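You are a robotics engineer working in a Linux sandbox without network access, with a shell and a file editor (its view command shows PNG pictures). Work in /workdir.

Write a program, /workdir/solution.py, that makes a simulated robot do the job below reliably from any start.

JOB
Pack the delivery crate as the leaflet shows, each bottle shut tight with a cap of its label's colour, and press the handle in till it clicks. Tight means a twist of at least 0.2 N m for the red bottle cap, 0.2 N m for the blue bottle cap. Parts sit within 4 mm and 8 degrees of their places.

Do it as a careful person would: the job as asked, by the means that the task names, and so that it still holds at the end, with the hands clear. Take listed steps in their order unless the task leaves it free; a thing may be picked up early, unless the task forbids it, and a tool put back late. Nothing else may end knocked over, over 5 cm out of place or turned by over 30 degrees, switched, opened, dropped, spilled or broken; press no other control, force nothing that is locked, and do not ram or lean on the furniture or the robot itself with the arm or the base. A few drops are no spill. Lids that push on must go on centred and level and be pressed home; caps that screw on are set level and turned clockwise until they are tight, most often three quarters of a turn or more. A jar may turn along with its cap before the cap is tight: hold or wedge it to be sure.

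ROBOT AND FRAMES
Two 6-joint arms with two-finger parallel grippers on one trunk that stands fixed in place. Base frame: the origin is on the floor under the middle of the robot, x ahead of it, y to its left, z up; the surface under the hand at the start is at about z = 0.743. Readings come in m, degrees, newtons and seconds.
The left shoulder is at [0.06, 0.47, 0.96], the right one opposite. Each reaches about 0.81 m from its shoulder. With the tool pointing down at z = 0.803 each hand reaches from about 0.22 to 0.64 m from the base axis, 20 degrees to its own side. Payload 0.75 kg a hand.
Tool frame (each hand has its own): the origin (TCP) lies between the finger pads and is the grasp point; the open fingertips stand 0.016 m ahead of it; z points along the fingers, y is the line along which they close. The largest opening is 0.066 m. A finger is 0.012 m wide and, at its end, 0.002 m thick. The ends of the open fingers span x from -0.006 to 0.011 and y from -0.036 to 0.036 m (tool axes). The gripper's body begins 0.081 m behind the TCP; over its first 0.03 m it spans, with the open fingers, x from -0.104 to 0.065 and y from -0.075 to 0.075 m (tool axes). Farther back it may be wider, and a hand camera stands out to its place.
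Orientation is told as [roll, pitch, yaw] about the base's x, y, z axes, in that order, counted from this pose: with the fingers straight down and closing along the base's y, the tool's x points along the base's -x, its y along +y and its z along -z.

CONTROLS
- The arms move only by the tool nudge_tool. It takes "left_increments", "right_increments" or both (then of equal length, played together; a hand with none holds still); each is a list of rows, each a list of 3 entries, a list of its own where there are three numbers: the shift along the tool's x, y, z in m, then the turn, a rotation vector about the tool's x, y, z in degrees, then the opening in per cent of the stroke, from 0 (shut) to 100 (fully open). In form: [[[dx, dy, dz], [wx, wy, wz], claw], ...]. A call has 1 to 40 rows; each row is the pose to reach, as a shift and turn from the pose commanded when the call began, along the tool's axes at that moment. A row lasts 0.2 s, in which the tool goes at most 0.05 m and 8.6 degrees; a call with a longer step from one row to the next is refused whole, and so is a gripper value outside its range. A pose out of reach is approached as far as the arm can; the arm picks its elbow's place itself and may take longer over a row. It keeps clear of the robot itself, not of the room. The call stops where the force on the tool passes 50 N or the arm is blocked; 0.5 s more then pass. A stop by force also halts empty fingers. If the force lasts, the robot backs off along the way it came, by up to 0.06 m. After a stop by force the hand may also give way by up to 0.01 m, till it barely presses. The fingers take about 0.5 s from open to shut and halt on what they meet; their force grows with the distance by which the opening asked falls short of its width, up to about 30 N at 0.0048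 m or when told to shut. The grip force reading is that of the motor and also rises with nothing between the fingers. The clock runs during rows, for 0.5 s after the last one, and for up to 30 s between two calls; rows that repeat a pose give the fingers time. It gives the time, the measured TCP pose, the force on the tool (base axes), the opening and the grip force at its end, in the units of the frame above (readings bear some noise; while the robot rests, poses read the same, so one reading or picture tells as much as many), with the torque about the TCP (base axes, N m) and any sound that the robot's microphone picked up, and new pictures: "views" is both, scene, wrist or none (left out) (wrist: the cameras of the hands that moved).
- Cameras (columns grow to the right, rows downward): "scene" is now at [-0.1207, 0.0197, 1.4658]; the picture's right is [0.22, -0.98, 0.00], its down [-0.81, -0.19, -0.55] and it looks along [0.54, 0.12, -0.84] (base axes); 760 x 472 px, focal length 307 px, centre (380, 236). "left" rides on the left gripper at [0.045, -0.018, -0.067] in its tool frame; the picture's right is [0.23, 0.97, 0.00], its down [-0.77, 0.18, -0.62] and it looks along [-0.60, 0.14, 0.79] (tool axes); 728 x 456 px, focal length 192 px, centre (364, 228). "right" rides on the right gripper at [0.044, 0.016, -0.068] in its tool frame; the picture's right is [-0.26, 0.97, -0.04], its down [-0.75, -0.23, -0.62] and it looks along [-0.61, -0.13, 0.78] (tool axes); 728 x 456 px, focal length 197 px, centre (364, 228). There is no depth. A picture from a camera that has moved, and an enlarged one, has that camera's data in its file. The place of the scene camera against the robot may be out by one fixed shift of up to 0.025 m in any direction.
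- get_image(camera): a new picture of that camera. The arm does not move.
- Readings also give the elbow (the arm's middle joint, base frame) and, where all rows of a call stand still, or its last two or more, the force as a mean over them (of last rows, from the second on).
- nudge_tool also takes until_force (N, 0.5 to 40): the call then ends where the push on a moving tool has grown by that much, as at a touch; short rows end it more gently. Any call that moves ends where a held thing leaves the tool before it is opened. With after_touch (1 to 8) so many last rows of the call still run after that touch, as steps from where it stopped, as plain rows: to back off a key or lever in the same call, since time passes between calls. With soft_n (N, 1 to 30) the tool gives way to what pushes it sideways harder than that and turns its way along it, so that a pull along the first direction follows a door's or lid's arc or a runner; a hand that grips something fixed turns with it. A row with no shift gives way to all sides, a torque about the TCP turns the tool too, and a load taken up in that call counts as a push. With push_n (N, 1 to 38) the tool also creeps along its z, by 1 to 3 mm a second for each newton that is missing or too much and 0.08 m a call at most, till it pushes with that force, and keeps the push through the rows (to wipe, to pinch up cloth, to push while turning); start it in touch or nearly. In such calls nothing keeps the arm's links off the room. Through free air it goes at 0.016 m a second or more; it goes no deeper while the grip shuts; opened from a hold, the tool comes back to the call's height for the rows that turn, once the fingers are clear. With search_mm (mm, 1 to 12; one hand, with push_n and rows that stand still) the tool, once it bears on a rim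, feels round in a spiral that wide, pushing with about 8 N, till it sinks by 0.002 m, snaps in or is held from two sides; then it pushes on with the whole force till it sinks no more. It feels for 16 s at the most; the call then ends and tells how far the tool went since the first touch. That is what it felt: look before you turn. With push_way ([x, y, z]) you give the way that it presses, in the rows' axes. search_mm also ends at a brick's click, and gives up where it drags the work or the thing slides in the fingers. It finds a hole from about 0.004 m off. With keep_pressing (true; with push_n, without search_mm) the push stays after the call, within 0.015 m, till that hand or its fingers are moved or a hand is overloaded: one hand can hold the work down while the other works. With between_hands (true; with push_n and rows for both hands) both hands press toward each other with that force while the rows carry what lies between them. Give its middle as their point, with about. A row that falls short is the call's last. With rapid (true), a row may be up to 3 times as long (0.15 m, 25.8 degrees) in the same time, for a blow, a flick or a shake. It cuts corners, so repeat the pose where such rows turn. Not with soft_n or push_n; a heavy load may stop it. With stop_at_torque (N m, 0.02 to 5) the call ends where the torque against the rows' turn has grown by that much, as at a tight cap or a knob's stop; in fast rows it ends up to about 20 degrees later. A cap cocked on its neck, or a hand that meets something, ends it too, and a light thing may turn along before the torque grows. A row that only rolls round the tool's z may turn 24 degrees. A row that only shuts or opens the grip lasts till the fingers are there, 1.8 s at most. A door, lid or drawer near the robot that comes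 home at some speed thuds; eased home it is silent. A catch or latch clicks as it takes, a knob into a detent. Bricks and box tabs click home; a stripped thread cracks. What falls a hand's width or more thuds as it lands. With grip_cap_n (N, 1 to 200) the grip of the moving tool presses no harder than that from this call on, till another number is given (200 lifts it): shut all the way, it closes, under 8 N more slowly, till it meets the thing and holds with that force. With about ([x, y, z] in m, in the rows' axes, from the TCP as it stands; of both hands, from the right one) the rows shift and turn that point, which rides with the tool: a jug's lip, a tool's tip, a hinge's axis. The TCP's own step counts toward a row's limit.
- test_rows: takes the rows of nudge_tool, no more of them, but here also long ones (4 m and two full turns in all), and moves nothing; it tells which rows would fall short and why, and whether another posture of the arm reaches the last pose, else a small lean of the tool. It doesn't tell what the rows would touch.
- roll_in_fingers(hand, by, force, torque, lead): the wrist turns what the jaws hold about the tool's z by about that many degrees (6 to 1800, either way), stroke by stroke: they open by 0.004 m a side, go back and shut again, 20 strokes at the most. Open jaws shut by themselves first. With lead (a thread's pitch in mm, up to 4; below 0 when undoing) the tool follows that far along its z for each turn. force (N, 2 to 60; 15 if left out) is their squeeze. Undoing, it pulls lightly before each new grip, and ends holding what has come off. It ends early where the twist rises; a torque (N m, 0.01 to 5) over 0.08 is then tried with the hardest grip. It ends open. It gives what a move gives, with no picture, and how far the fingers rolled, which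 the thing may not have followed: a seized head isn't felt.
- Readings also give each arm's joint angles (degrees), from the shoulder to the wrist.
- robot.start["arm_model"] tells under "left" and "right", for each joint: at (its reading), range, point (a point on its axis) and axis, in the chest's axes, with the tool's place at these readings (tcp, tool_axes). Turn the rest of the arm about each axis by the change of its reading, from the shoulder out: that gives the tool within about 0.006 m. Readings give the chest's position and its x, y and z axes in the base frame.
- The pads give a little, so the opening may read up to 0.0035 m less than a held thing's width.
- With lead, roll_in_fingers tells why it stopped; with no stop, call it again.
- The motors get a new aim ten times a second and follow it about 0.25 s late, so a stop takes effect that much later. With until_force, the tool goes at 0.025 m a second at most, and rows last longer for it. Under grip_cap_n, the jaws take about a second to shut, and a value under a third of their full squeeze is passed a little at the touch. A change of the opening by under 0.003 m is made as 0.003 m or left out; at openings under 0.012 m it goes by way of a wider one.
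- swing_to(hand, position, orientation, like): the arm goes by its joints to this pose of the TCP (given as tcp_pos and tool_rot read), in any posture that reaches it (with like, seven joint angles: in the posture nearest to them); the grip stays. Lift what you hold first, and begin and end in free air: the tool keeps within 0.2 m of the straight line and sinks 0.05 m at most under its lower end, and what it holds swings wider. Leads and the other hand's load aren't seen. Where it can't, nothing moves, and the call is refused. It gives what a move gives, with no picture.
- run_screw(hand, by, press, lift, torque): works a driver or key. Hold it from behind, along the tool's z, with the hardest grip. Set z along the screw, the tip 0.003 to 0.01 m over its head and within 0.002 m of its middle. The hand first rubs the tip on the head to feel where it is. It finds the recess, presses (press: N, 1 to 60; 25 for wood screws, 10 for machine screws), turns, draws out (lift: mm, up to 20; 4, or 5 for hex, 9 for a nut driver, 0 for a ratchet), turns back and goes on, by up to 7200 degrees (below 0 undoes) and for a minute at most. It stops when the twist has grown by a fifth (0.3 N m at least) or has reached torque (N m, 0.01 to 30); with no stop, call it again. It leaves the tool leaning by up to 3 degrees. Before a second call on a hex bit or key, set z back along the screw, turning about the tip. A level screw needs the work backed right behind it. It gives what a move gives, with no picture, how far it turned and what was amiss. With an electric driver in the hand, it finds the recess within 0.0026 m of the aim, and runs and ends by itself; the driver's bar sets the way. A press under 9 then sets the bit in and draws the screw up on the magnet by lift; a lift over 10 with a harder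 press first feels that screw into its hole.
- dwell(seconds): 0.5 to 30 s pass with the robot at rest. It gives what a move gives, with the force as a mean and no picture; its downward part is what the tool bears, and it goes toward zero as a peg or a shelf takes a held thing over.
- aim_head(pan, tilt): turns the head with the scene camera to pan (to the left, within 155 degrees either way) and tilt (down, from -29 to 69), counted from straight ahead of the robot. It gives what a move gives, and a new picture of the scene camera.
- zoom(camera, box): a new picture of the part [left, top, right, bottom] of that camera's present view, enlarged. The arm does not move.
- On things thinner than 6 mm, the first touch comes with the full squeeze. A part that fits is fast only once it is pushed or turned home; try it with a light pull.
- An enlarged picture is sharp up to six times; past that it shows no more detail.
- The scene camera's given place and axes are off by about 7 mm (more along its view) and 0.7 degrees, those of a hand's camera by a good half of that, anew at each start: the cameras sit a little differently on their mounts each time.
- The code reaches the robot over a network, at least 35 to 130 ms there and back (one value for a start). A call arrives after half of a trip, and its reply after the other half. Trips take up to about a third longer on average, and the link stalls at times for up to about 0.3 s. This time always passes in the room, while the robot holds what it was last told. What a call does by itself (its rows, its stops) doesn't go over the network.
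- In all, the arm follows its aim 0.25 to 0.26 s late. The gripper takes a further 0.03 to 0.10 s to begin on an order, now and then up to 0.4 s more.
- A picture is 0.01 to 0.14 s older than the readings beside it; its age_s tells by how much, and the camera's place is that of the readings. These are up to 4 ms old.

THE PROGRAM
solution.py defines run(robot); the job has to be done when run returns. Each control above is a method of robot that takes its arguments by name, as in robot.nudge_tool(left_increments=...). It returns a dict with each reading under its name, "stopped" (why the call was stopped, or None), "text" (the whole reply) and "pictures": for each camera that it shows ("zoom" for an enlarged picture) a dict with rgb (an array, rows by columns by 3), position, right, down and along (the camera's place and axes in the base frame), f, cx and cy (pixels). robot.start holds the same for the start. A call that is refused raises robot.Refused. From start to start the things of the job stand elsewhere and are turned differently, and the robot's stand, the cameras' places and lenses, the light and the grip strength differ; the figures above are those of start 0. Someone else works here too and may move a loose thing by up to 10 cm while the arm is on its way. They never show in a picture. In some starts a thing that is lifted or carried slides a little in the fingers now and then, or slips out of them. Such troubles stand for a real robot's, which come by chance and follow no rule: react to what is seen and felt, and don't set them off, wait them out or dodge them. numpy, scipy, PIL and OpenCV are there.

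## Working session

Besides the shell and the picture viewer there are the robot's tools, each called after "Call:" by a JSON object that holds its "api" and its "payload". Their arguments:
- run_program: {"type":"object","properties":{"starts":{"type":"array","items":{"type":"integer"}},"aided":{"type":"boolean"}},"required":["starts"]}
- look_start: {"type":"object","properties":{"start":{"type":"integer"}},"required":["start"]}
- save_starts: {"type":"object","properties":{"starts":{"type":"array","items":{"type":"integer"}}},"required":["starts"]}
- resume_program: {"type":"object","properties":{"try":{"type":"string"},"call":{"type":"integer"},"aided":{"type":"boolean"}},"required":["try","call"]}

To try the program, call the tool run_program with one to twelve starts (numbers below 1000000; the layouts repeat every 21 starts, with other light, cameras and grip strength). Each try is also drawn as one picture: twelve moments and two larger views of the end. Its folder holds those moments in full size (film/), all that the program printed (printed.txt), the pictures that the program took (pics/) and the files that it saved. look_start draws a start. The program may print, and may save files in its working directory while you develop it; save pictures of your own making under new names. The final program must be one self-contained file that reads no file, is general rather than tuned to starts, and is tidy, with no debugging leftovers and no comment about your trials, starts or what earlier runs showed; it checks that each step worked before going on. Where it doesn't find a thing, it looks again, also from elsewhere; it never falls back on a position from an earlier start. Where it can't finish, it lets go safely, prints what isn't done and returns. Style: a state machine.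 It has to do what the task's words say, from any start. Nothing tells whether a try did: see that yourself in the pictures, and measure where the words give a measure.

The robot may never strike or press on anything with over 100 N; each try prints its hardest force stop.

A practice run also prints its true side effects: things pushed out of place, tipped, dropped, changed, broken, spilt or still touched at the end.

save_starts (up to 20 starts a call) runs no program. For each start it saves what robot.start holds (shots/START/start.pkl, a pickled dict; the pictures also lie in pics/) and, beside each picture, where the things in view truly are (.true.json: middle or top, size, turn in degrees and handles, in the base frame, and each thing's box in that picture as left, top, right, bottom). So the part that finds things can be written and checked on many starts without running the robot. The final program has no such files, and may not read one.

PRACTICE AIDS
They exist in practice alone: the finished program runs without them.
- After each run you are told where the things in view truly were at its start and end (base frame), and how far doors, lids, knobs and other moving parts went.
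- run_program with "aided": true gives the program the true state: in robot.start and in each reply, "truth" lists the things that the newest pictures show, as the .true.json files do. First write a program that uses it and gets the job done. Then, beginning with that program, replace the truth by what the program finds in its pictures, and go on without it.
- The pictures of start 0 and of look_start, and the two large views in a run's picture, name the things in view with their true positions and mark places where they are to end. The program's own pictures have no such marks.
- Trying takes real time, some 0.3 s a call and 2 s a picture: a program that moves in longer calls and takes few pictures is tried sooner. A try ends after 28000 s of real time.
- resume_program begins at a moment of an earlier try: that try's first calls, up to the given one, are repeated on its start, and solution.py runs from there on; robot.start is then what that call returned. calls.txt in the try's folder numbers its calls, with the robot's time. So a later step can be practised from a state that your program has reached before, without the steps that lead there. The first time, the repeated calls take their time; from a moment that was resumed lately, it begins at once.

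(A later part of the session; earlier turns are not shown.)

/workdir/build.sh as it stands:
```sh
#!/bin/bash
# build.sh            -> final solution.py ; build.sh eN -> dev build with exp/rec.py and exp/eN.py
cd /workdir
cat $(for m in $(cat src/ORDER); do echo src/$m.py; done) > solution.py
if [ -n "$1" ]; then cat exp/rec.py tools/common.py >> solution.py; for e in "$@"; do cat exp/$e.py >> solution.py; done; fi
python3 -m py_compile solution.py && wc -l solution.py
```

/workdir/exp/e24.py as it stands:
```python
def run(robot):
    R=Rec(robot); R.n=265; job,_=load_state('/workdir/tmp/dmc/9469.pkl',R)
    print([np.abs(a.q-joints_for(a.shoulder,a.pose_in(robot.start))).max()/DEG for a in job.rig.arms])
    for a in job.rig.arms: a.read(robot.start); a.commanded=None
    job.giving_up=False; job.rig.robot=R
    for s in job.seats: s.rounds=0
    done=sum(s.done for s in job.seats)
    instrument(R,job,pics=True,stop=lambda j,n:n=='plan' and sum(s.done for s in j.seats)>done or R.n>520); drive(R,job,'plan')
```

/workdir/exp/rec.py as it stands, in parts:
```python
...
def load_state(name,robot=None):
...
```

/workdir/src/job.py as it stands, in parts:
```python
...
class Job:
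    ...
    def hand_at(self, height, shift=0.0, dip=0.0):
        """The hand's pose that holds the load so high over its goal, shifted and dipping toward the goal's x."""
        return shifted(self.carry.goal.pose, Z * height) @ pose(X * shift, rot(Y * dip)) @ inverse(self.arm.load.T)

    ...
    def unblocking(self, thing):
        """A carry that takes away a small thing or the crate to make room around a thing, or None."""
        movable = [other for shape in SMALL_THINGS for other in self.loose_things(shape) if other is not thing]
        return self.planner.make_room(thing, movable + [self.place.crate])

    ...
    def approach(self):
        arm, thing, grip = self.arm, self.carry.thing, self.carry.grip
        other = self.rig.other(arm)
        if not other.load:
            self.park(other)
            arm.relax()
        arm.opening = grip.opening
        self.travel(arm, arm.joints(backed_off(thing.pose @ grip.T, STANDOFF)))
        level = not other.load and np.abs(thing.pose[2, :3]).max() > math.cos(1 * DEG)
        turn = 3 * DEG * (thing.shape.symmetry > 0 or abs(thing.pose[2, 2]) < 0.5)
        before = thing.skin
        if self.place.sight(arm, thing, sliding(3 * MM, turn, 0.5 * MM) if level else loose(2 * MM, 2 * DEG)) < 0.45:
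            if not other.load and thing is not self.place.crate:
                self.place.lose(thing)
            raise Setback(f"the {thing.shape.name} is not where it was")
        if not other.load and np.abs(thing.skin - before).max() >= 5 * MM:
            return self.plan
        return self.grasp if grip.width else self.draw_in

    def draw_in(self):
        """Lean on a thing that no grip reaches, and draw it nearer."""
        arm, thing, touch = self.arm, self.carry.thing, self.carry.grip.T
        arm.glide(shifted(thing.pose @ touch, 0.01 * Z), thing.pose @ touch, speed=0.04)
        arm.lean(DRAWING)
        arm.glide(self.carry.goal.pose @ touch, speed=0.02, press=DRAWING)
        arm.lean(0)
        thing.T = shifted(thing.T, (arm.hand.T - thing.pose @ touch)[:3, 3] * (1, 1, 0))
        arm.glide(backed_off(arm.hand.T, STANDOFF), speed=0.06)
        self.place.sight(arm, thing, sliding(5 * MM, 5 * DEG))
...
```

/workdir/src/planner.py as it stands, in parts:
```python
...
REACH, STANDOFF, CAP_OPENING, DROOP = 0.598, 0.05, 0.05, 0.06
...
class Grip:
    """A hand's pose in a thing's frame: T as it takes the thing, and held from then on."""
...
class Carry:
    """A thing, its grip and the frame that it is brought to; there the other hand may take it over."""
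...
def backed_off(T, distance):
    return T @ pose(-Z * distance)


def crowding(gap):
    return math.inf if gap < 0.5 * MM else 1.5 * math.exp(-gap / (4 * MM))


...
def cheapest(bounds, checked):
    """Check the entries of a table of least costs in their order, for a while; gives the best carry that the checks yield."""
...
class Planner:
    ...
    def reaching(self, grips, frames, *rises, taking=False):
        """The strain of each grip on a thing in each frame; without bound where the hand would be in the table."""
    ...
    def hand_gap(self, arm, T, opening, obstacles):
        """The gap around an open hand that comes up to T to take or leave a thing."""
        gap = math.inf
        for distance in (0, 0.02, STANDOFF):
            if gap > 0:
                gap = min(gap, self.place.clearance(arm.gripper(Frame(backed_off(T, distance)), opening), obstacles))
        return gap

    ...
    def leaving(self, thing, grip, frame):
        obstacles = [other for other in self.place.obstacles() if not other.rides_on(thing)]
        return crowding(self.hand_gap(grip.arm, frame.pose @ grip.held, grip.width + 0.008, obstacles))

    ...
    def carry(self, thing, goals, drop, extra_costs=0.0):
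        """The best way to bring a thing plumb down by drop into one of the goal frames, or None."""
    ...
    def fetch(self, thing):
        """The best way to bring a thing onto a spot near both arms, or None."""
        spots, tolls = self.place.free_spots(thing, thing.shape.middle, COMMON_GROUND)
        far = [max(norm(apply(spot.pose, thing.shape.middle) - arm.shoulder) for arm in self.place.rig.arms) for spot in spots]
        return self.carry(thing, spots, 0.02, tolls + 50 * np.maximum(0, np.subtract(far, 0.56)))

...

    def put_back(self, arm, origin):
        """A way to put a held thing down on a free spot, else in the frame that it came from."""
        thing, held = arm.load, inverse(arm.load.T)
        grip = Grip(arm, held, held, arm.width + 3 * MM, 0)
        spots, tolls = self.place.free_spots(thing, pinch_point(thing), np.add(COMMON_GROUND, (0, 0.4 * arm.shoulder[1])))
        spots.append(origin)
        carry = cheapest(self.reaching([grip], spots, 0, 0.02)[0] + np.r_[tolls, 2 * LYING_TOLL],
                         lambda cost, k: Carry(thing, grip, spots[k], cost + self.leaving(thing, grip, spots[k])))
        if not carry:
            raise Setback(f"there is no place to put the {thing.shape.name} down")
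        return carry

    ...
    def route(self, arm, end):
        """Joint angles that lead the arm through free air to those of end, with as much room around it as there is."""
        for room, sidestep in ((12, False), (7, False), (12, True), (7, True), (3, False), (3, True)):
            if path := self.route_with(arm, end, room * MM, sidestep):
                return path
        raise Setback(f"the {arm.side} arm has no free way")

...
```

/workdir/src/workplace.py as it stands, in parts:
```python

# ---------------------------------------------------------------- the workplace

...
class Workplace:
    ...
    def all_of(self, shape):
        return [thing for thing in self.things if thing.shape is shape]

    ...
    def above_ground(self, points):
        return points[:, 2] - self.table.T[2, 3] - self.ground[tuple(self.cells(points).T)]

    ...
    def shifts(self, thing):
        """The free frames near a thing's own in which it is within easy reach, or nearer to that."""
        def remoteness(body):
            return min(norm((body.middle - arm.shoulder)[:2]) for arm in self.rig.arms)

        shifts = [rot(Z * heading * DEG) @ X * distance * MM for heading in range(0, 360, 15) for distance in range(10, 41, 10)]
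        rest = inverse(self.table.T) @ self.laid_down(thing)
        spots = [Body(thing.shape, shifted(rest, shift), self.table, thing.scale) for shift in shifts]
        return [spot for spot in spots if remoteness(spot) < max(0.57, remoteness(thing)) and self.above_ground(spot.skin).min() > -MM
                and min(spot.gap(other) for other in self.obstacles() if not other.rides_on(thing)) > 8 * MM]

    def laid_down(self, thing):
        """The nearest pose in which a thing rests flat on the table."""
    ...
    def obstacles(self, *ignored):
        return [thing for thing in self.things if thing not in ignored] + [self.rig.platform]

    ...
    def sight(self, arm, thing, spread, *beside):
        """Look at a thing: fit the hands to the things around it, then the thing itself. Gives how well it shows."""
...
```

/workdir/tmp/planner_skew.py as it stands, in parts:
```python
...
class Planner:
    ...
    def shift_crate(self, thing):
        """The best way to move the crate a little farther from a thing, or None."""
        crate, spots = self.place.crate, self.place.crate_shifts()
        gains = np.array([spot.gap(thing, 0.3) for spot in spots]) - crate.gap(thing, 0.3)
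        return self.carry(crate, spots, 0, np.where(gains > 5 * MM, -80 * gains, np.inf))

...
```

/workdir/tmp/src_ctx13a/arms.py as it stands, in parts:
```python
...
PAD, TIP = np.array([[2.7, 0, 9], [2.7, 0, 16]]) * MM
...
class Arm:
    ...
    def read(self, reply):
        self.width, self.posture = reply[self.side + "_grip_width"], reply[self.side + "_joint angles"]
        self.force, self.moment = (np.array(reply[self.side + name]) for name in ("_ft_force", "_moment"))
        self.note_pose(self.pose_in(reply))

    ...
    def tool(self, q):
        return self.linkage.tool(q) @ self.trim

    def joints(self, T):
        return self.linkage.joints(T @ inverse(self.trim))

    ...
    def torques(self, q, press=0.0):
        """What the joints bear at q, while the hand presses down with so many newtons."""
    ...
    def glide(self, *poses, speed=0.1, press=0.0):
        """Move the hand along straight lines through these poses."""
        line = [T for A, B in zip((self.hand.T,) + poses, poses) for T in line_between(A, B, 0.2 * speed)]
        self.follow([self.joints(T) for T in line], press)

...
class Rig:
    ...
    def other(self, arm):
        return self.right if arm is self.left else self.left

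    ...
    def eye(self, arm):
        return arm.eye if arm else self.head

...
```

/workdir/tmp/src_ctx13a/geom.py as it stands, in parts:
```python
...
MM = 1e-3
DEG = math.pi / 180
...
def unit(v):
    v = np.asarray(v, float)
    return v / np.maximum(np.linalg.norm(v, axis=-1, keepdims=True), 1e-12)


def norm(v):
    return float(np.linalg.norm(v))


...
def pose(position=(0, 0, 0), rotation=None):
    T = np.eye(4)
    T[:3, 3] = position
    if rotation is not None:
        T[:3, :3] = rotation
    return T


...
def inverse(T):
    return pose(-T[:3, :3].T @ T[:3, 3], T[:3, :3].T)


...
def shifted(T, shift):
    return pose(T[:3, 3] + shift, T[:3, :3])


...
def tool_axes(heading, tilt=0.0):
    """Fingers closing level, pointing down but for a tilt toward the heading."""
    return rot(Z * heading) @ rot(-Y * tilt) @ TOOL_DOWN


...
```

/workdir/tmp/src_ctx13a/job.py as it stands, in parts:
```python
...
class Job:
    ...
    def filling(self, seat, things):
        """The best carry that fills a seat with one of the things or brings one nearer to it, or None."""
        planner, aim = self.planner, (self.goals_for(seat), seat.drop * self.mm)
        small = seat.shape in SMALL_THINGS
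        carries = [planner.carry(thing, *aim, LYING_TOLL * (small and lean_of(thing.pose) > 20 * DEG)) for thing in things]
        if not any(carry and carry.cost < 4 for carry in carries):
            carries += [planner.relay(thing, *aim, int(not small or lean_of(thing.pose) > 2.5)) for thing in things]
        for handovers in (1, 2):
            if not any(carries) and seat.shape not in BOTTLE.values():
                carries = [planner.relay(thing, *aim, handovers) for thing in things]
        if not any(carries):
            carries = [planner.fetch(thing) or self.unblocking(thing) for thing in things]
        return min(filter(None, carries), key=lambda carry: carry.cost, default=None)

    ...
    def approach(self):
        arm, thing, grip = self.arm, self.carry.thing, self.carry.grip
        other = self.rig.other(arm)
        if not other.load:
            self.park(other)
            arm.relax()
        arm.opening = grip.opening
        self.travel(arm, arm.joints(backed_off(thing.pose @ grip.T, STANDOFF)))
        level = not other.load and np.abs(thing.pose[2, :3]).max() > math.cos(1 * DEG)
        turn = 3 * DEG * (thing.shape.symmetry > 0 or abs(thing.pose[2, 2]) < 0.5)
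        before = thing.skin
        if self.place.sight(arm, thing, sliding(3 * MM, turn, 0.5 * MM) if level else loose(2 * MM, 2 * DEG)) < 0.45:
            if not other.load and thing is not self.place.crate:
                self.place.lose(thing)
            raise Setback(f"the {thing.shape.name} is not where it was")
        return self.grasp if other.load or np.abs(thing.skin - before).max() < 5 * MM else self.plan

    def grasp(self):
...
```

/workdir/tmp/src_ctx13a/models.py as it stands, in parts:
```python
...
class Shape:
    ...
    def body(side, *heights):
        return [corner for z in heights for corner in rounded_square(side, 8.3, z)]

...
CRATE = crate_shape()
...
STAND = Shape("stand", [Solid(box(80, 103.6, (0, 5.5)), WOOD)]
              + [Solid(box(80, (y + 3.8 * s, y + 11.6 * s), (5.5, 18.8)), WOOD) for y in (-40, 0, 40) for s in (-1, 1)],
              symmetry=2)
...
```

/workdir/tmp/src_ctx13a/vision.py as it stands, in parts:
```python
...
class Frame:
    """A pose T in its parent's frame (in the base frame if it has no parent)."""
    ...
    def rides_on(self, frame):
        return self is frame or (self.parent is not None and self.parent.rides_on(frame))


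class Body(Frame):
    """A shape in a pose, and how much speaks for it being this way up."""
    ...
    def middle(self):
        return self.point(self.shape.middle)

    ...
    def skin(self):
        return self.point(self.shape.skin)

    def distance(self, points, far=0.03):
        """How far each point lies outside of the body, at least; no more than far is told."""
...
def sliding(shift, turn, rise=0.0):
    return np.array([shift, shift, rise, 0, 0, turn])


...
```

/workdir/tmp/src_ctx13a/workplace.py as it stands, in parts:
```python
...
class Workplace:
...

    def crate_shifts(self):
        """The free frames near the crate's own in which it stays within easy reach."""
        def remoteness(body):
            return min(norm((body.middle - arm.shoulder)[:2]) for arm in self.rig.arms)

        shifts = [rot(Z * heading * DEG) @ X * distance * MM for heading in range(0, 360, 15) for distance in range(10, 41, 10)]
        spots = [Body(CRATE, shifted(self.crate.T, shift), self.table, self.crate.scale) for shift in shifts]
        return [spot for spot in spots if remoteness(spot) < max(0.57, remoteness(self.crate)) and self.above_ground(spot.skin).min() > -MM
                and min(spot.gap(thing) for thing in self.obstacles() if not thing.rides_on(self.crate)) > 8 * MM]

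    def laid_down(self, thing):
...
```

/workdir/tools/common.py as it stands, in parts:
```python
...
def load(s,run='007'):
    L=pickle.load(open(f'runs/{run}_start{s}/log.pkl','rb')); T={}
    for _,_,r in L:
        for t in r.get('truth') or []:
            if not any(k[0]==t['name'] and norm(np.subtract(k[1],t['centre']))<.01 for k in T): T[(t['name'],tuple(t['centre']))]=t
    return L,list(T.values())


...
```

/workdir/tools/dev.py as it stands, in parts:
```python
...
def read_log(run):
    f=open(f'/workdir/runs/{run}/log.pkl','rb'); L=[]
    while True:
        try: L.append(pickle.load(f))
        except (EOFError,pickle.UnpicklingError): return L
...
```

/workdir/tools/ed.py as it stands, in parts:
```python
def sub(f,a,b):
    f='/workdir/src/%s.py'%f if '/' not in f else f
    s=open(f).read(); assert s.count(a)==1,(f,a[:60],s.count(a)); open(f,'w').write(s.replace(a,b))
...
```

View /workdir/tmp/t1.png

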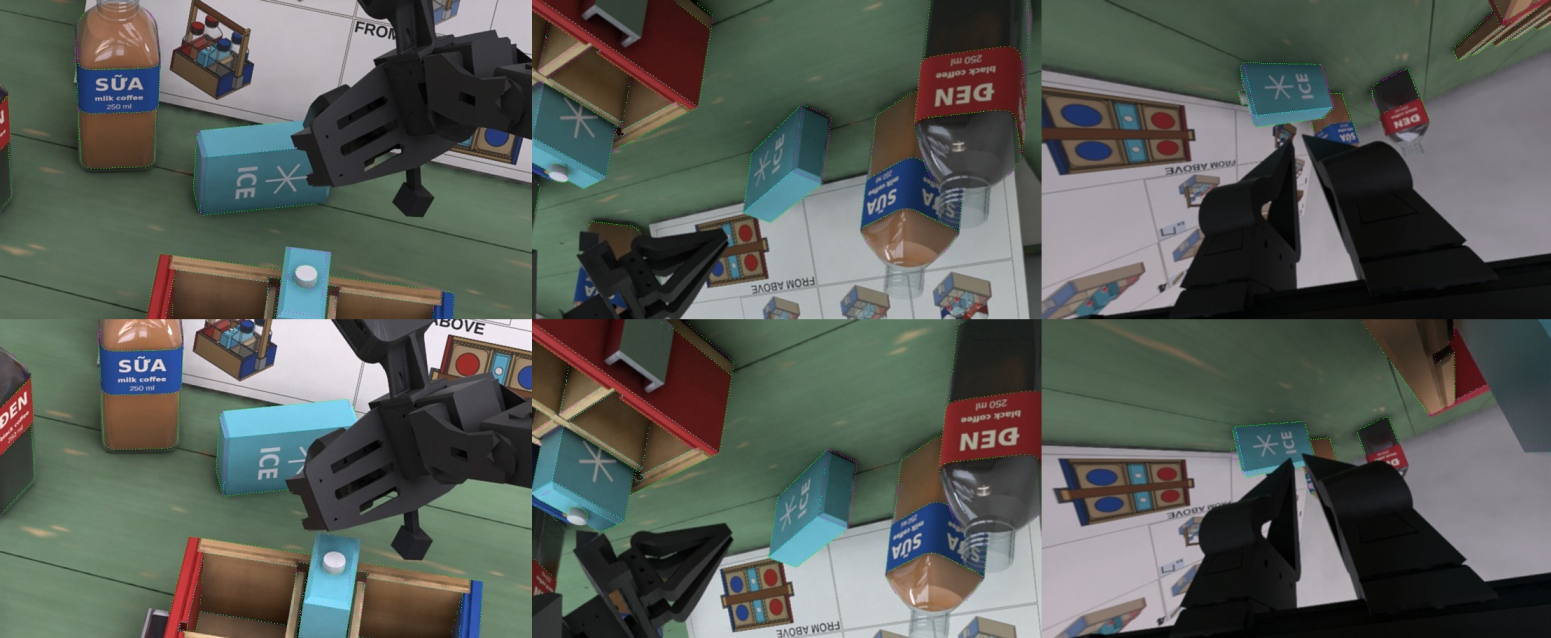

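```bash
cd /workdir && grep -n "    def distance" -A6 src/*.py; grep -n "    def gap" -A8 src/models.py src/geom.py; export OMP_NUM_THREADS=1 && cp tmp/src_ctx13a/*.py src/ && PYTHONPATH=tools python3 - <<'E'
from ed import sub
sub('workplace','''    def crate_shifts(self):
        """The free frames near the crate's own in which it stays within easy reach."""
        def remoteness(body):
            return min(norm((body.middle - arm.shoulder)[:2]) for arm in self.rig.arms)

''','''    def remoteness(self, body):
        return min(norm((body.middle - arm.shoulder)[:2]) for arm in self.rig.arms)

    def shifts(self, thing, farthest):
        """The free frames near a thing's own that are no farther than that from a shoulder."""
''')
sub('workplace','''        spots = [Body(CRATE, shifted(self.crate.T, shift), self.table, self.crate.scale) for shift in shifts]
        return [spot for spot in spots if remoteness(spot) < max(0.57, remoteness(self.crate)) and self.above_ground(spot.skin).min() > -MM
                and min(spot.gap(thing) for thing in self.obstacles() if not thing.rides_on(self.crate)) > 8 * MM]
''','''        rest = inverse(self.table.T) @ self.laid_down(thing)
        spots = [Body(thing.shape, shifted(rest, shift), self.table, thing.scale) for shift in shifts]
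        return [spot for spot in spots if self.remoteness(spot) < farthest and self.above_ground(spot.skin).min() > -MM
                and min(spot.gap(other) for other in self.obstacles() if not other.rides_on(thing)) > 8 * MM]
''')
sub('planner','self.place.crate, self.place.crate_shifts()','self.place.crate, self.place.shifts(self.place.crate, max(0.57, self.place.remoteness(self.place.crate)))')
sub('planner','''    def put_back(self, arm, origin):
''','''    def rake(self, thing):
        """The best way to push a thing over the table nearer to an arm, with the fingertips behind it; or None."""
        def checked(cost, g):
            gap = place.hand_gap(grips[g].arm, thing.pose @ grips[g].T, grips[g].opening, place.obstacles())
            return gap > 0 and Carry(thing, grips[g], spot, cost + crowding(gap - 3 * MM) + self.leaving(thing, grips[g], spot))

        place, foot = self.place, np.r_[thing.middle[:2], self.place.table.T[2, 3] + 0.015]
        leans = [tool_axes(heading * DEG, tilt * DEG) for heading in range(0, 360, 10) for tilt in range(-70, 71, 10)]
        for spot in sorted(place.shifts(thing, place.remoteness(thing) - 0.015), key=place.remoteness):
            way = unit((spot.middle - thing.middle) * (1, 1, 0))
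            points = foot - np.outer(np.arange(0, 0.15, 2 * MM), way)
            touches = [inverse(thing.pose) @ pose(points[np.argmax(thing.distance(points) > 0.02)], R) @ pose(-TIP) for R in leans]
            grips = [Grip(arm, T, T, 0, 0, 0.01) for arm in place.rig.arms for T in touches]
            if carry := cheapest(self.reaching(grips, [thing, spot], 0, 0.03).sum(1), checked):
                return carry
        return None

    def put_back(self, arm, origin):
''')
sub('job','planner.fetch(thing) or self.unblocking(thing) for','planner.fetch(thing) or self.unblocking(thing) or planner.rake(thing) for')
sub('job','''        return self.grasp if other.load or np.abs(thing.skin - before).max() < 5 * MM else self.plan
''','''        if not other.load and np.abs(thing.skin - before).max() >= 5 * MM:
            return self.plan
        return self.grasp if grip.width else self.rake

    def rake(self):
        """Push a thing that no grip reaches nearer."""
        arm, thing, touch = self.arm, self.carry.thing, self.carry.grip.T
        arm.glide(thing.pose @ touch, self.carry.goal.pose @ touch, speed=0.02)
        arm.glide(backed_off(arm.hand.T, STANDOFF), speed=0.04)
        thing.T = shifted(thing.T, 0.75 * (self.carry.goal.middle - thing.middle))
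        self.place.sight(arm, thing, sliding(5 * MM, 6 * DEG))
        return self.plan
''')
E
python3 tools/dmc2.py 9469 42_5_IP 44_5_IP > tmp/x1.txt & python3 tools/dmc2.py 46_7_RB 5_3_SD 9_9_BB 47_8_BB; wait; cat tmp/x1.txt
```

```text
src/vision.py:47:    def distance(self, points, far=0.03):
src/vision.py-48-        """How far each point lies outside of the body, at least; no more than far is told."""
src/vision.py-49-        shape, local = self.shape, apply(inverse(self.pose), points) / self.scale
src/vision.py-50-        near = np.all((local > shape.low - far) & (local < shape.high + far), axis=1)
src/vision.py-51-        result = np.full(len(local), far)
src/vision.py-52-        if near.any():
src/vision.py-53-            heights = np.maximum.reduceat(shape.normals @ local[near].T - shape.offsets[:, None], shape.first_faces)Traceback (most recent call last):
  File "/workdir/tools/dmc2.py", line 5, in <module>
    j,_=load_state(f'/workdir/tmp/dmc/{name}.pkl'); t=j.carry.thing; t0=time.time(); print(name,(t.middle/MM).round().astype(int),'l%.0f'%(lean_of(t.pose)/DEG),chain(j,t).replace('table','T')[:230],'%.0fs'%(time.time()-t0),flush=True)
                                                                                                                                                                ~~~~~^^^^^
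  File "<string>", line 19, in chain
  File "src/job.py", line 153, in plan
    self.carry = self.clearing() or self.filling(self.seat, self.loose_things(self.seat.shape))
                                    ~~~~~~~~~~~~^^^^^^^^^^^^^^^^^^^^^^^^^^^^^^^^^^^^^^^^^^^^^^^
  File "src/job.py", line 135, in filling
    carries = [planner.fetch(thing) or self.unblocking(thing) or planner.rake(thing) for thing in things]
                                                                 ~~~~~~~~~~~~^^^^^^^
  File "src/planner.py", line 282, in rake
    if carry := cheapest(self.reaching(grips, [thing, spot], 0, 0.03).sum(1), checked):
                ~~~~~~~~^^^^^^^^^^^^^^^^^^^^^^^^^^^^^^^^^^^^^^^^^^^^^^^^^^^^^^^^^^^^^^
  File "src/planner.py", line 104, in cheapest
    carry = checked(bounds[index], *index)
  File "src/planner.py", line 272, in checked
    gap = place.hand_gap(grips[g].arm, thing.pose @ grips[g].T, grips[g].opening, place.obstacles())
          ^^^^^^^^^^^^^^
AttributeError: 'Workplace' object has no attribute 'hand_gap'
Traceback (most recent call last):
  File "/workdir/tools/dmc2.py", line 5, in <module>
    j,_=load_state(f'/workdir/tmp/dmc/{name}.pkl'); t=j.carry.thing; t0=time.time(); print(name,(t.middle/MM).round().astype(int),'l%.0f'%(lean_of(t.pose)/DEG),chain(j,t).replace('table','T')[:230],'%.0fs'%(time.time()-t0),flush=True)
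                                                                                                                                                                ~~~~~^^^^^
  File "<string>", line 19, in chain
  File "src/job.py", line 153, in plan
    self.carry = self.clearing() or self.filling(self.seat, self.loose_things(self.seat.shape))
                                    ~~~~~~~~~~~~^^^^^^^^^^^^^^^^^^^^^^^^^^^^^^^^^^^^^^^^^^^^^^^
  File "src/job.py", line 135, in filling
    carries = [planner.fetch(thing) or self.unblocking(thing) or planner.rake(thing) for thing in things]
                                                                 ~~~~~~~~~~~~^^^^^^^
  File "src/planner.py", line 282, in rake
    if carry := cheapest(self.reaching(grips, [thing, spot], 0, 0.03).sum(1), checked):
                ~~~~~~~~^^^^^^^^^^^^^^^^^^^^^^^^^^^^^^^^^^^^^^^^^^^^^^^^^^^^^^^^^^^^^^
  File "src/planner.py", line 104, in cheapest
    carry = checked(bounds[index], *index)
  File "src/planner.py", line 272, in checked
    gap = place.hand_gap(grips[g].arm, thing.pose @ grips[g].T, grips[g].opening, place.obstacles())
          ^^^^^^^^^^^^^^
AttributeError: 'Workplace' object has no attribute 'hand_gap'
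```

```bash
cd /workdir && export OMP_NUM_THREADS=1 && sed -i 's/gap = place.hand_gap(/gap = self.hand_gap(/' src/planner.py
python3 tools/dmc2.py 9469 42_5_IP 44_5_IP > tmp/x1.txt 2>&1 & python3 tools/dmc2.py 46_7_RB 5_3_SD 9_9_BB 47_8_BB 2>&1 | tail -8; wait; tail -8 tmp/x1.txt
```

```text
46_7_RB [587 119 758] l90  |RB[3] r w29 t20/20>T0 |RB[1] l w29 t20/20>SEAT |BB[1] r w29 t30/30>SEAT |C[-0] l w11 t10/10>T0 |C[0] l w11 t10/10>T0 |FAIL [0.59 0.12] 33s
5_3_SD [242 258 737] l90  |SD[1] l w0 t10/10>T90 |SD[1] l w0 t20/20>T90 |SD[1] l w0 t20/20>T90 |SD[1] l w0 t30/30>T90 |SD[2] l w0 t40/40>T90 |FAIL [0.12 0.41] 61s
9_9_BB [637 -20 776] l90  |C[-1] l w11 t10/10>T0 |C[-0] l w11 t10/10>T0 |FAIL [ 0.64 -0.02] 20s
47_8_BB [585   6 762] l90  |C[-1] l w12 t10/10>T0 |BB[3] r w0 t40/40>T90 TAU 8.0>7.4(80) |BB[42] l w31 t52/52>T90 TAU 8.2>7.6(120) |BB[21] l w56 t20/70>T0 |BB[1] l w31 t20/20>SEAT 14s
9469 [651 -26 768] l90  |FAIL [ 0.65 -0.03] 11s
42_5_IP [640  46 755] l90  |RB[2] l w31 t30/30>T0 |C[-2] l w11 t0/0>T0 |RB[1] l w31 t10/10>T0 |FAIL [0.64 0.05] 51s
44_5_IP [639  14 753] l90  |FAIL [0.64 0.01] 14s
```

```bash
cd /workdir && cp tmp/src_ctx13a/*.py src/ && cp tmp/planner_skew.py src/planner.py && diff -r src tmp/src_ctx13a; sed -i 's/R.n>520/R.n>620/' exp/e24.py && ./build.sh trace e24
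```

```text
diff -r src/planner.py tmp/src_ctx13a/planner.py
9c9
<     They may come askew by some degrees; then the thing turns about the upright as they close."""
---
>     They may come askew by some degrees; then the thing turns as they close."""
29,30c29
<            + [Pinch((0, 0, z), way, width, 3 + abs(skew) / 10, 4, skew) for z in (16, 45)
<               for way, width, skews in ((X, 53.6, (0, -12, 12)), (Y, 25.6, (0, -18, 18, -35, 35))) for skew in skews],
---
>            + [Pinch((0, 0, z), way, width, 3, 4) for z in (16, 45) for way, width in ((X, 53.6), (Y, 25.6))],
120,122c119
<         up = np.eye(3)[np.abs(thing.pose[2, :3]).argmax()]
<         pinches = [pinch for pinch in PINCHES[thing.shape] if not (pinch.skew and pinch.way @ up)]
<         for pinch, sign, angle in itertools.product(pinches, (-1, 1), angles):
---
>         for pinch, sign, angle in itertools.product(PINCHES[thing.shape], (-1, 1), angles):
126c123
<             T, held = (pose(np.multiply(pinch.point, MM * thing.scale), rot(up * skew)) @ hand for skew in (pinch.skew * DEG, 0))
---
>             T, held = (upright(*np.multiply(pinch.point, MM * thing.scale), skew) @ hand for skew in (pinch.skew * DEG, 0))
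2666 solution.py
```

Call:
{"api": "resume_program", "payload": {"try": "071_start9469", "call": 265, "aided": true}}

```text
start 9469: the program crashed; ended at 538 s after 109 calls; force stops 0; side effects: none; picture: runs/075_start9469/film.png
truly, at the start (base frame, m): long divider middle [0.505, 0.209, 0.773], turned -132.0 degrees; short divider middle [0.473, 0.238, 0.773], turned 48.0 degrees; ice pack middle [0.621, 0.016, 0.792], turned 31.0 degrees; short divider middle [0.442, 0.267, 0.773], turned 48.0 degrees; ice pack middle [0.601, -0.13, 0.792], turned 178.0 degrees; black coffee bottle middle [0.622, 0.194, 0.814], turned -117.0 degrees; black coffee bottle middle [0.514, -0.301, 0.814], turned 50.0 degrees; milk coffee bottle middle [0.656, -0.326, 0.814], turned -49.0 degrees; milk coffee bottle middle [0.693, 0.088, 0.814], turned -83.0 degrees; red bottle cap middle [0.304, -0.052, 0.749], turned 68.0 degrees; red bottle cap middle [0.282, 0.053, 0.749], turned 155.0 degrees; blue bottle cap middle [0.371, 0.142, 0.749], turned -7.0 degrees; blue bottle cap middle [0.235, -0.189, 0.749], turned -3.0 degrees; carrying handle middle [0.36, -0.279, 0.751], turned -104.0 degrees; gold drip filter middle [0.446, -0.479, 0.77], turned -128.0 degrees; red drip filter middle [0.32, -0.44, 0.77], turned -103.0 degrees
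truly, at the end (base frame, m): long divider middle [0.412, -0.051, 0.778], turned 83.0 degrees; short divider middle [0.41, -0.07, 0.778], turned -7.0 degrees; ice pack middle [0.356, 0.227, 0.769], turned 149.0 degrees; short divider middle [0.414, -0.033, 0.778], turned 174.0 degrees; ice pack middle [0.447, -0.055, 0.802], turned -96.0 degrees; black coffee bottle middle [0.622, 0.194, 0.814], turned -117.0 degrees; black coffee bottle middle [0.514, -0.301, 0.814], turned 50.0 degrees; milk coffee bottle middle [0.656, -0.326, 0.814], turned -49.0 degrees; milk coffee bottle middle [0.497, 0.44, 0.814], turned 77.0 degrees; red bottle cap middle [0.304, -0.052, 0.749], turned 68.0 degrees; red bottle cap middle [0.282, 0.053, 0.749], turned 155.0 degrees; blue bottle cap middle [0.371, 0.142, 0.749], turned -7.0 degrees; blue bottle cap middle [0.235, -0.189, 0.749], turned -3.0 degrees; carrying handle middle [0.36, -0.279, 0.751], turned -104.0 degrees; red drip filter middle [0.32, -0.44, 0.77], turned -103.0 degrees; slotted stand middle [0.393, 0.33, 0.751], turned -178.0 degrees
y", line 904, in colour_cues
    piece = next(solid for solid in body.shape.solids if solid.colour != body.shape.colour)
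StopIteration

The above exception was the direct cause of the following exception:

Traceback (most recent call last):
  File "solution.py", line 2666, in run
    instrument(R,job,pics=True,stop=lambda j,n:n=='plan' and sum(s.done for s in j.seats)>done or R.n>620); drive(R,job,'plan')
                                                                                                            ~~~~~^^^^^^^^^^^^^^
  File "solution.py", line 2648, in drive
    try: job.run(getattr(job,state))
         ~~~~~~~^^^^^^^^^^^^^^^^^^^^
  File "solution.py", line 2100, in run
    state = state()
  File "solution.py", line 2639, in f
    try: return o(j)
                ~^^^
  File "solution.py", line 2172, in search
    self.place.search(effort)
    ~~~~~~~~~~~~~~~~~^^^^^^^^
  File "solution.py", line 2626, in f
    b={t:t.middle for t in w.things}; o(w,*a)
                                      ~^^^^^^
  File "solution.py", line 1302, in search
    self.rummage(shape, tiles + views, 0.4 + 0.23 * 0.6 ** effort)
    ~~~~~~~~~~~~^^^^^^^^^^^^^^^^^^^^^^^^^^^^^^^^^^^^^^^^^^^^^^^^^^
  File "solution.py", line 1330, in rummage
    trials += [tried(T @ upright(0, 0, 0, turn), rest is not None) for turn in (0, math.pi / 4)[:1 + (shape.symmetry == 4)]]
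               ~~~~~^^^^^^^^^^^^^^^^^^^^^^^^^^^^^^^^^^^^^^^^^^^^^^
  File "solution.py", line 1323, in tried
    return self.settle(body, witnesses[-5:], flat), body
           ~~~~~~~~~~~^^^^^^^^^^^^^^^^^^^^^^^^^^^^
  File "solution.py", line 1348, in settle
    trials.append((share * length / (length + 15), right_way_up(body, pictures, self.things), body.T))
                                                   ~~~~~~~~~~~~^^^^^^^^^^^^^^^^^^^^^^^^^^^^^
  File "solution.py", line 918, in right_way_up
    return sum(sum(cues(body, picture, [other for other in scene if other is not body])) for picture in pictures)
  File "solution.py", line 918, in <genexpr>
    return sum(sum(cues(body, picture, [other for other in scene if other is not body])) for picture in pictures)
               ~~~^^^^^^^^^^^^^^^^^^^^^^^^^^^^^^^^^^^^^^^^^^^^^^^^^^^^^^^^^^^^^^^^^^^^^^
RuntimeError: generator raised StopIteration
```

```bash
cd /workdir && grep -v '^ \|^Trace\|^$' runs/075_start9469/trace.txt | cut -c1-130 | head -70; grep -n "def colour_cues" -B22 -A20 src/vision.py; grep -n "STAND" src/*.py | grep -v STANDOFF | cut -c1-190
```

```text
265 PLAN
269 APPROACH left BB cost 3.3 open 66 tilt 50 50 table
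271 move err [0.5 -3.6 2.4 0.1 -0.3 -0.4] F [-6 3 0] w 65.8
275 fit 0.92 
275 GRASP
277 shut 28.3
283 fit 0.83 ok BB[0.4 0.7 -0.6 0.1 -0.1 1.6] 
283 BRING
285 move off [0.4 1.3 13.5 -0.2 0.1 0.3] F [0 0 -1] w 28.3
285 SET_DOWN
289 fit 0.92 BB[-0.2 -0.2 -0.7 0.5 0 -1.8] off [2.5 -0.5 13.2 0 -0.1 -1.4]
290 move off [0.5 2.1 0.4 0.2 0 -0.3] F [-4 2 -1] w 28.3
291 move off [-0.3 0.3 -0.1 0 0.3 -0.1] F [4 -1 3] w 28.3
291 RELEASE
298 fit 0.93 off [0.6 -0.3 0 0 0 0.2]
298 PLAN
301 !! SETBACK no hand can bring the ice pack
301 RECOVER
303 move err [4.1 0.6 -1.6 -0.4 -0.9 -0.6] F [-7 3 0] w 66.1
306 PLAN
310 APPROACH right C cost -1.8 open 36 tilt 0 0 table
316 fit 0.91 ok off [-10.5 27.7 0.2 0 0 -0.6]
316 GRASP
318 shut 11.5
319 move off [2.3 7.2 1.1 0.3 0.5 -1.0] F [6 5 -2] w 11.5
320 move off [3.4 4.2 0.4 0.2 0 -1.3] F [6 3 -3] w 11.5
320 RELEASE
327 fit 0.85 ok C[-0.1 0.9 0 0 0 -0.3] off [3.3 5.0 0 0 0 -1.6]
327 PLAN
330 APPROACH left IP cost 22.1 open 63 tilt 50 50 table
334 move err [-3.5 -5.8 0.2 -0.1 0.1 -0.4] F [-4 2 2] w 66.1
338 fit 0.90 ok IP[-1.5 -1.3 -1.2 -0.4 0 0] trim [0.6 0 -2.2] 
338 GRASP
340 shut 26.9
341 move err [-1.2 0.2 -5.1 0.1 0.1 -0.1] F [7 -6 -4] w 26.9
345 fit 0.93 ok IP[1.1 -0.6 10.3 0 -0.3 0] trim [0.9 -0.7 -2.5] 
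345 BRING
346 move off [-15.7 0.1 1.5 0.2 0.2 0.3] F [1 -3 -4] w 26.9
346 SET_DOWN
350 fit 0.95 ok IP[-0.2 0.7 2.1 -1.1 1.6 0.4] off [-16.7 0.9 3.3 -0.9 1.8 0.9]
351 move off [0.9 -0.3 -0.2 -0.1 0.1 0.1] F [-1 2 1] w 26.9
352 move off [0.9 -0.5 -0.2 -0.1 0.1 -0.1] F [0 -4 4] w 26.9
352 RELEASE
359 fit 0.97 ok IP[0 -0.6 -2.9 -0.9 0 0] off [0 -1.2 -3.0 -0.9 0 0]
359 PLAN
363 !! gone S [473.0 236.0 751.0]
363 SEARCH
374 !! ERROR generator raised StopIteration
StopIteration
The above exception was the direct cause of the following exception:
RuntimeError: generator raised StopIteration
374 !! CRASH Traceback (most recent call last):
StopIteration
The above exception was the direct cause of the following exception:
RuntimeError: generator raised StopIteration
374 !! end 193s cpu 70s 638 MB undone 10
562-def divider_cues(divider, picture, others):
563-    """A divider's face is broken in the half with the notches, and whole in the other."""
564-    long, facing = divider.shape is LONG_DIVIDER, unit(picture.eye.pose[:3, 3] - divider.middle) @ divider.pose[:3, 1]
565-    for x, z in itertools.product((-17, 17) if long else (0,), (12, 36)):
566-        points = divider.point(MM * np.array([(x + dx, 3 * np.sign(facing), z + dz) for dz in range(-8, 9, 2) for dx in range(-9, 10)]))
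567-        lines = picture.sample(picture.project(points)[0]).reshape(9, -1, 3)[picture.shows(points, others).reshape(9, -1).all(1)]
568-        if abs(facing) > 0.25 and len(lines) > 2:
569-            profile = np.log(np.median(lines, axis=0) + 5)
570-            dip = np.minimum(*(np.abs(profile[4:-4] - side.mean(0)).max(1) for side in (profile[:3], profile[-3:]))).max()
571-            yield (1 if long == (z > 24) else -1) * math.log(np.clip(dip / 0.14, 0.37, 2.7)) * len(lines) / 9
572-
573-
574-def stopper_cues(pack, picture, others):
575-    """An ice pack's white stopper is redder than the face around it; the face at its other end is of one colour."""
576-    for z, sign in ((89.3, 1), (0, -1)):
577-        points = pack.point(MM * np.vstack([np.add(ring(6, z, 6), X * x) for x in (0, -18, 18)]))
578-        shown = picture.shows(points, others).reshape(3, -1).all(1)
579-        if shown[0] and shown[1:].any() and sign * unit(picture.eye.pose[:3, 3] - points[0]) @ pack.pose[:3, 2] > 0.35:
580-            redness = np.median(chroma(picture.sample(picture.project(points)[0]))[0].reshape(3, -1), axis=1)[shown]
581-            yield sign * np.clip((redness[0] - redness[1:].min()) / 0.15 - 1, -1, 1)
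582-
583-
584:def colour_cues(body, picture, others):
585-    """A piece of another colour, like a handle's bar, hides the table at its own end only."""
586-    twin, eye = Body(body.shape, body.pose, scale=body.scale), picture.eye.pose[:3, 3]
587-    piece = next(solid for solid in body.shape.solids if solid.colour != body.shape.colour)
588-    for sign in (1, -1):
589-        points = twin.point((piece.corners + piece.middle) / 2)
590-        shown = picture.shows(points, others) & (cast(eye, points - eye, [twin])[2] == piece.colour)
591-        rgb = picture.sample(picture.project(points)[0])
592-        like, bare = (np.minimum(1.5 * picture.likeness(rgb, colour), 0.6) for colour in (piece.colour, GREEN))
593-        yield sign * np.mean(shown * (like - bare))
594-        twin.turn_over()
595-
596-
597-def right_way_up(body, pictures, scene):
598-    """Above zero where the pictures bear out which end of a body is its top, below zero where they tell of the other."""
599-    special = {ICE_PACK: stopper_cues, **dict.fromkeys(CAP.values(), cap_cues), **dict.fromkeys(DIVIDERS, divider_cues)}
600-    cues = special.get(body.shape, colour_cues)
601-    return sum(sum(cues(body, picture, [other for other in scene if other is not body])) for picture in pictures)
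src/models.py:140:STAND = Shape("stand", [Solid(box(80, 103.6, (0, 5.5)), WOOD)]
src/vision.py:453:                if other is not frame and STAND not in (other.shape, frame.shape):
src/workplace.py:13:KIT = {CRATE: 1, **LANDMARKS, LONG_DIVIDER: 1, SHORT_DIVIDER: 2, STAND: 1}
src/workplace.py:202:        return not any(body.overlaps(thing) for thing in self.things if {thing.shape, body.shape} - set(DIVIDERS) != {STAND})
src/workplace.py:334:        return [thing for thing in self.things if thing.parent is self.table and thing.shape not in (CRATE, STAND) and is_over(thing)]
```

```bash
cd /workdir && sed -n 140,142p src/models.py; ls runs/075_start9469/*.pkl | xargs -n1 basename | tr '\n' ' '; python3 - <<'E'
import cv2, numpy as np
a=[cv2.imread(f'runs/075_start9469/a{n}.jpg') for n in (338,345,350)]
im=np.vstack(a); cv2.imwrite('tmp/t2.png',cv2.resize(im,None,fx=.7,fy=.7,interpolation=cv2.INTER_AREA))
E
cat > tmp/t131.py <<'E'
exec(open('/workdir/tools/dev.py').read())
j,n=load_state('/workdir/runs/075_start9469/s345.pkl'); a=j.arm; w=j.place; S=w.all_of(STAND)[0]; print(n,S.middle,w.table.T[2,3])
a.trim=np.eye(4); P=j.planner.route(a,a.joints(j.hand_at(j.hover)))
for q in [a.q]+P:
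    b=Body(a.load.shape,a.load.T,Frame(a.tool(q)),a.load.scale); print((b.middle/MM).round(),'low %.0f'%((b.skin[:,2].min()-w.table.T[2,3])/MM),'gap %.0f'%(b.gap(S,.1)/MM),'tau %.1f'%a.torques(q)[1])
L=read_log('075_start9469')
for i,(n,k,r) in enumerate(L):
    if 330<i+265<352 and n=='nudge_tool': print(i+265,list(k)[0][:4],len(list(k.values())[0]),r['time'],np.array(r['left_tcp_pos'])*1000,r['left_ft_force'],r.get('heard'))
    s=[(t['centre'],t['yaw']) for t in r.get('truth') or [] if 'stand' in t['name']]
    if s and 320<i+265<356: print(i+265,s)
E
python3 tmp/t131.py
```

```text
STAND = Shape("stand", [Solid(box(80, 103.6, (0, 5.5)), WOOD)]
              + [Solid(box(80, (y + 3.8 * s, y + 11.6 * s), (5.5, 18.8)), WOOD) for y in (-40, 0, 40) for s in (-1, 1)],
              symmetry=2)
log.pkl s265.pkl s269.pkl s275.pkl s283.pkl s285.pkl s291.pkl s298.pkl s301.pkl s306.pkl s310.pkl s316.pkl s320.pkl s327.pkl s330.pkl s338.pkl s345.pkl s346.pkl s352.pkl s359.pkl s363.pkl bring [0.47 0.24 0.75] 0.7406833437820635
[675. -23. 787.] low 18 gap 100 tau 7.2
[672. -17. 787.] low 18 gap 100 tau 7.1
[669. -10. 787.] low 17 gap 100 tau 7.1
[665.  -2. 787.] low 17 gap 100 tau 7.0
[660.   7. 787.] low 17 gap 100 tau 6.9
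[654.  16. 787.] low 17 gap 100 tau 6.8
[646.  27. 787.] low 17 gap 100 tau 6.8
[638.  38. 787.] low 17 gap 100 tau 6.7
[628.  49. 787.] low 17 gap 100 tau 6.6
[617.  61. 786.] low 17 gap 86 tau 6.5
[605.  74. 786.] low 17 gap 83 tau 6.4
[592.  86. 786.] low 17 gap 78 tau 6.3
[578.  99. 786.] low 17 gap 70 tau 6.2
[562. 112. 786.] low 17 gap 55 tau 6.1
[546. 125. 786.] low 17 gap 37 tau 5.9
[528. 138. 786.] low 17 gap 23 tau 5.8
[510. 151. 786.] low 16 gap 10 tau 5.7
[491. 164. 786.] low 16 gap -4 tau 5.6
[470. 176. 786.] low 16 gap -4 tau 5.5
[449. 188. 786.] low 16 gap -4 tau 5.4
[427. 199. 786.] low 16 gap -4 tau 5.3
[404. 210. 786.] low 16 gap -4 tau 5.2
[381. 220. 786.] low 16 gap -4 tau 5.1
[357. 230. 785.] low 16 gap 16 tau 5.0
[357. 230. 785.] low 16 gap 16 tau 5.0
331 righ 19 493.0 [ 341.8  387.5 1087.8] [2.5, -0.5, 0.9] None
332 righ 2 494.2 [ 341.8  387.5 1087.8] [2.7, -0.3, 0.6] None
334 left 23 500.4 [602.   27.2 812.5] [-4.1, 2.3, 2.3] None
339 left 7 504.3 [635.4   8.1 782.4] [-4.8, 4.6, 0.7] None
340 left 2 505.9 [634.8   6.  782.2] [-3.0, 2.9, 2.2] None
341 left 3 507.1 [633.6   6.3 802.1] [7.2, -5.6, -4.5] None
346 left 26 514.9 [330.2 182.9 797.5] [0.9, -3.0, -4.5] None
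346 [([0.393, 0.33, 0.751], -178.0)]
347 [([0.393, 0.33, 0.751], -178.0)]
348 [([0.393, 0.33, 0.751], -178.0)]
349 [([0.393, 0.33, 0.751], -178.0)]
350 [([0.393, 0.33, 0.751], -178.0)]
351 left 5 518.5 [328.3 179.1 780.2] [-1.0, 2.4, 0.8] None
351 [([0.393, 0.33, 0.751], -178.0)]
352 [([0.393, 0.33, 0.751], -178.0)]
353 [([0.393, 0.33, 0.751], -178.0)]
354 [([0.393, 0.33, 0.751], -178.0)]
355 [([0.393, 0.33, 0.751], -178.0)]
```

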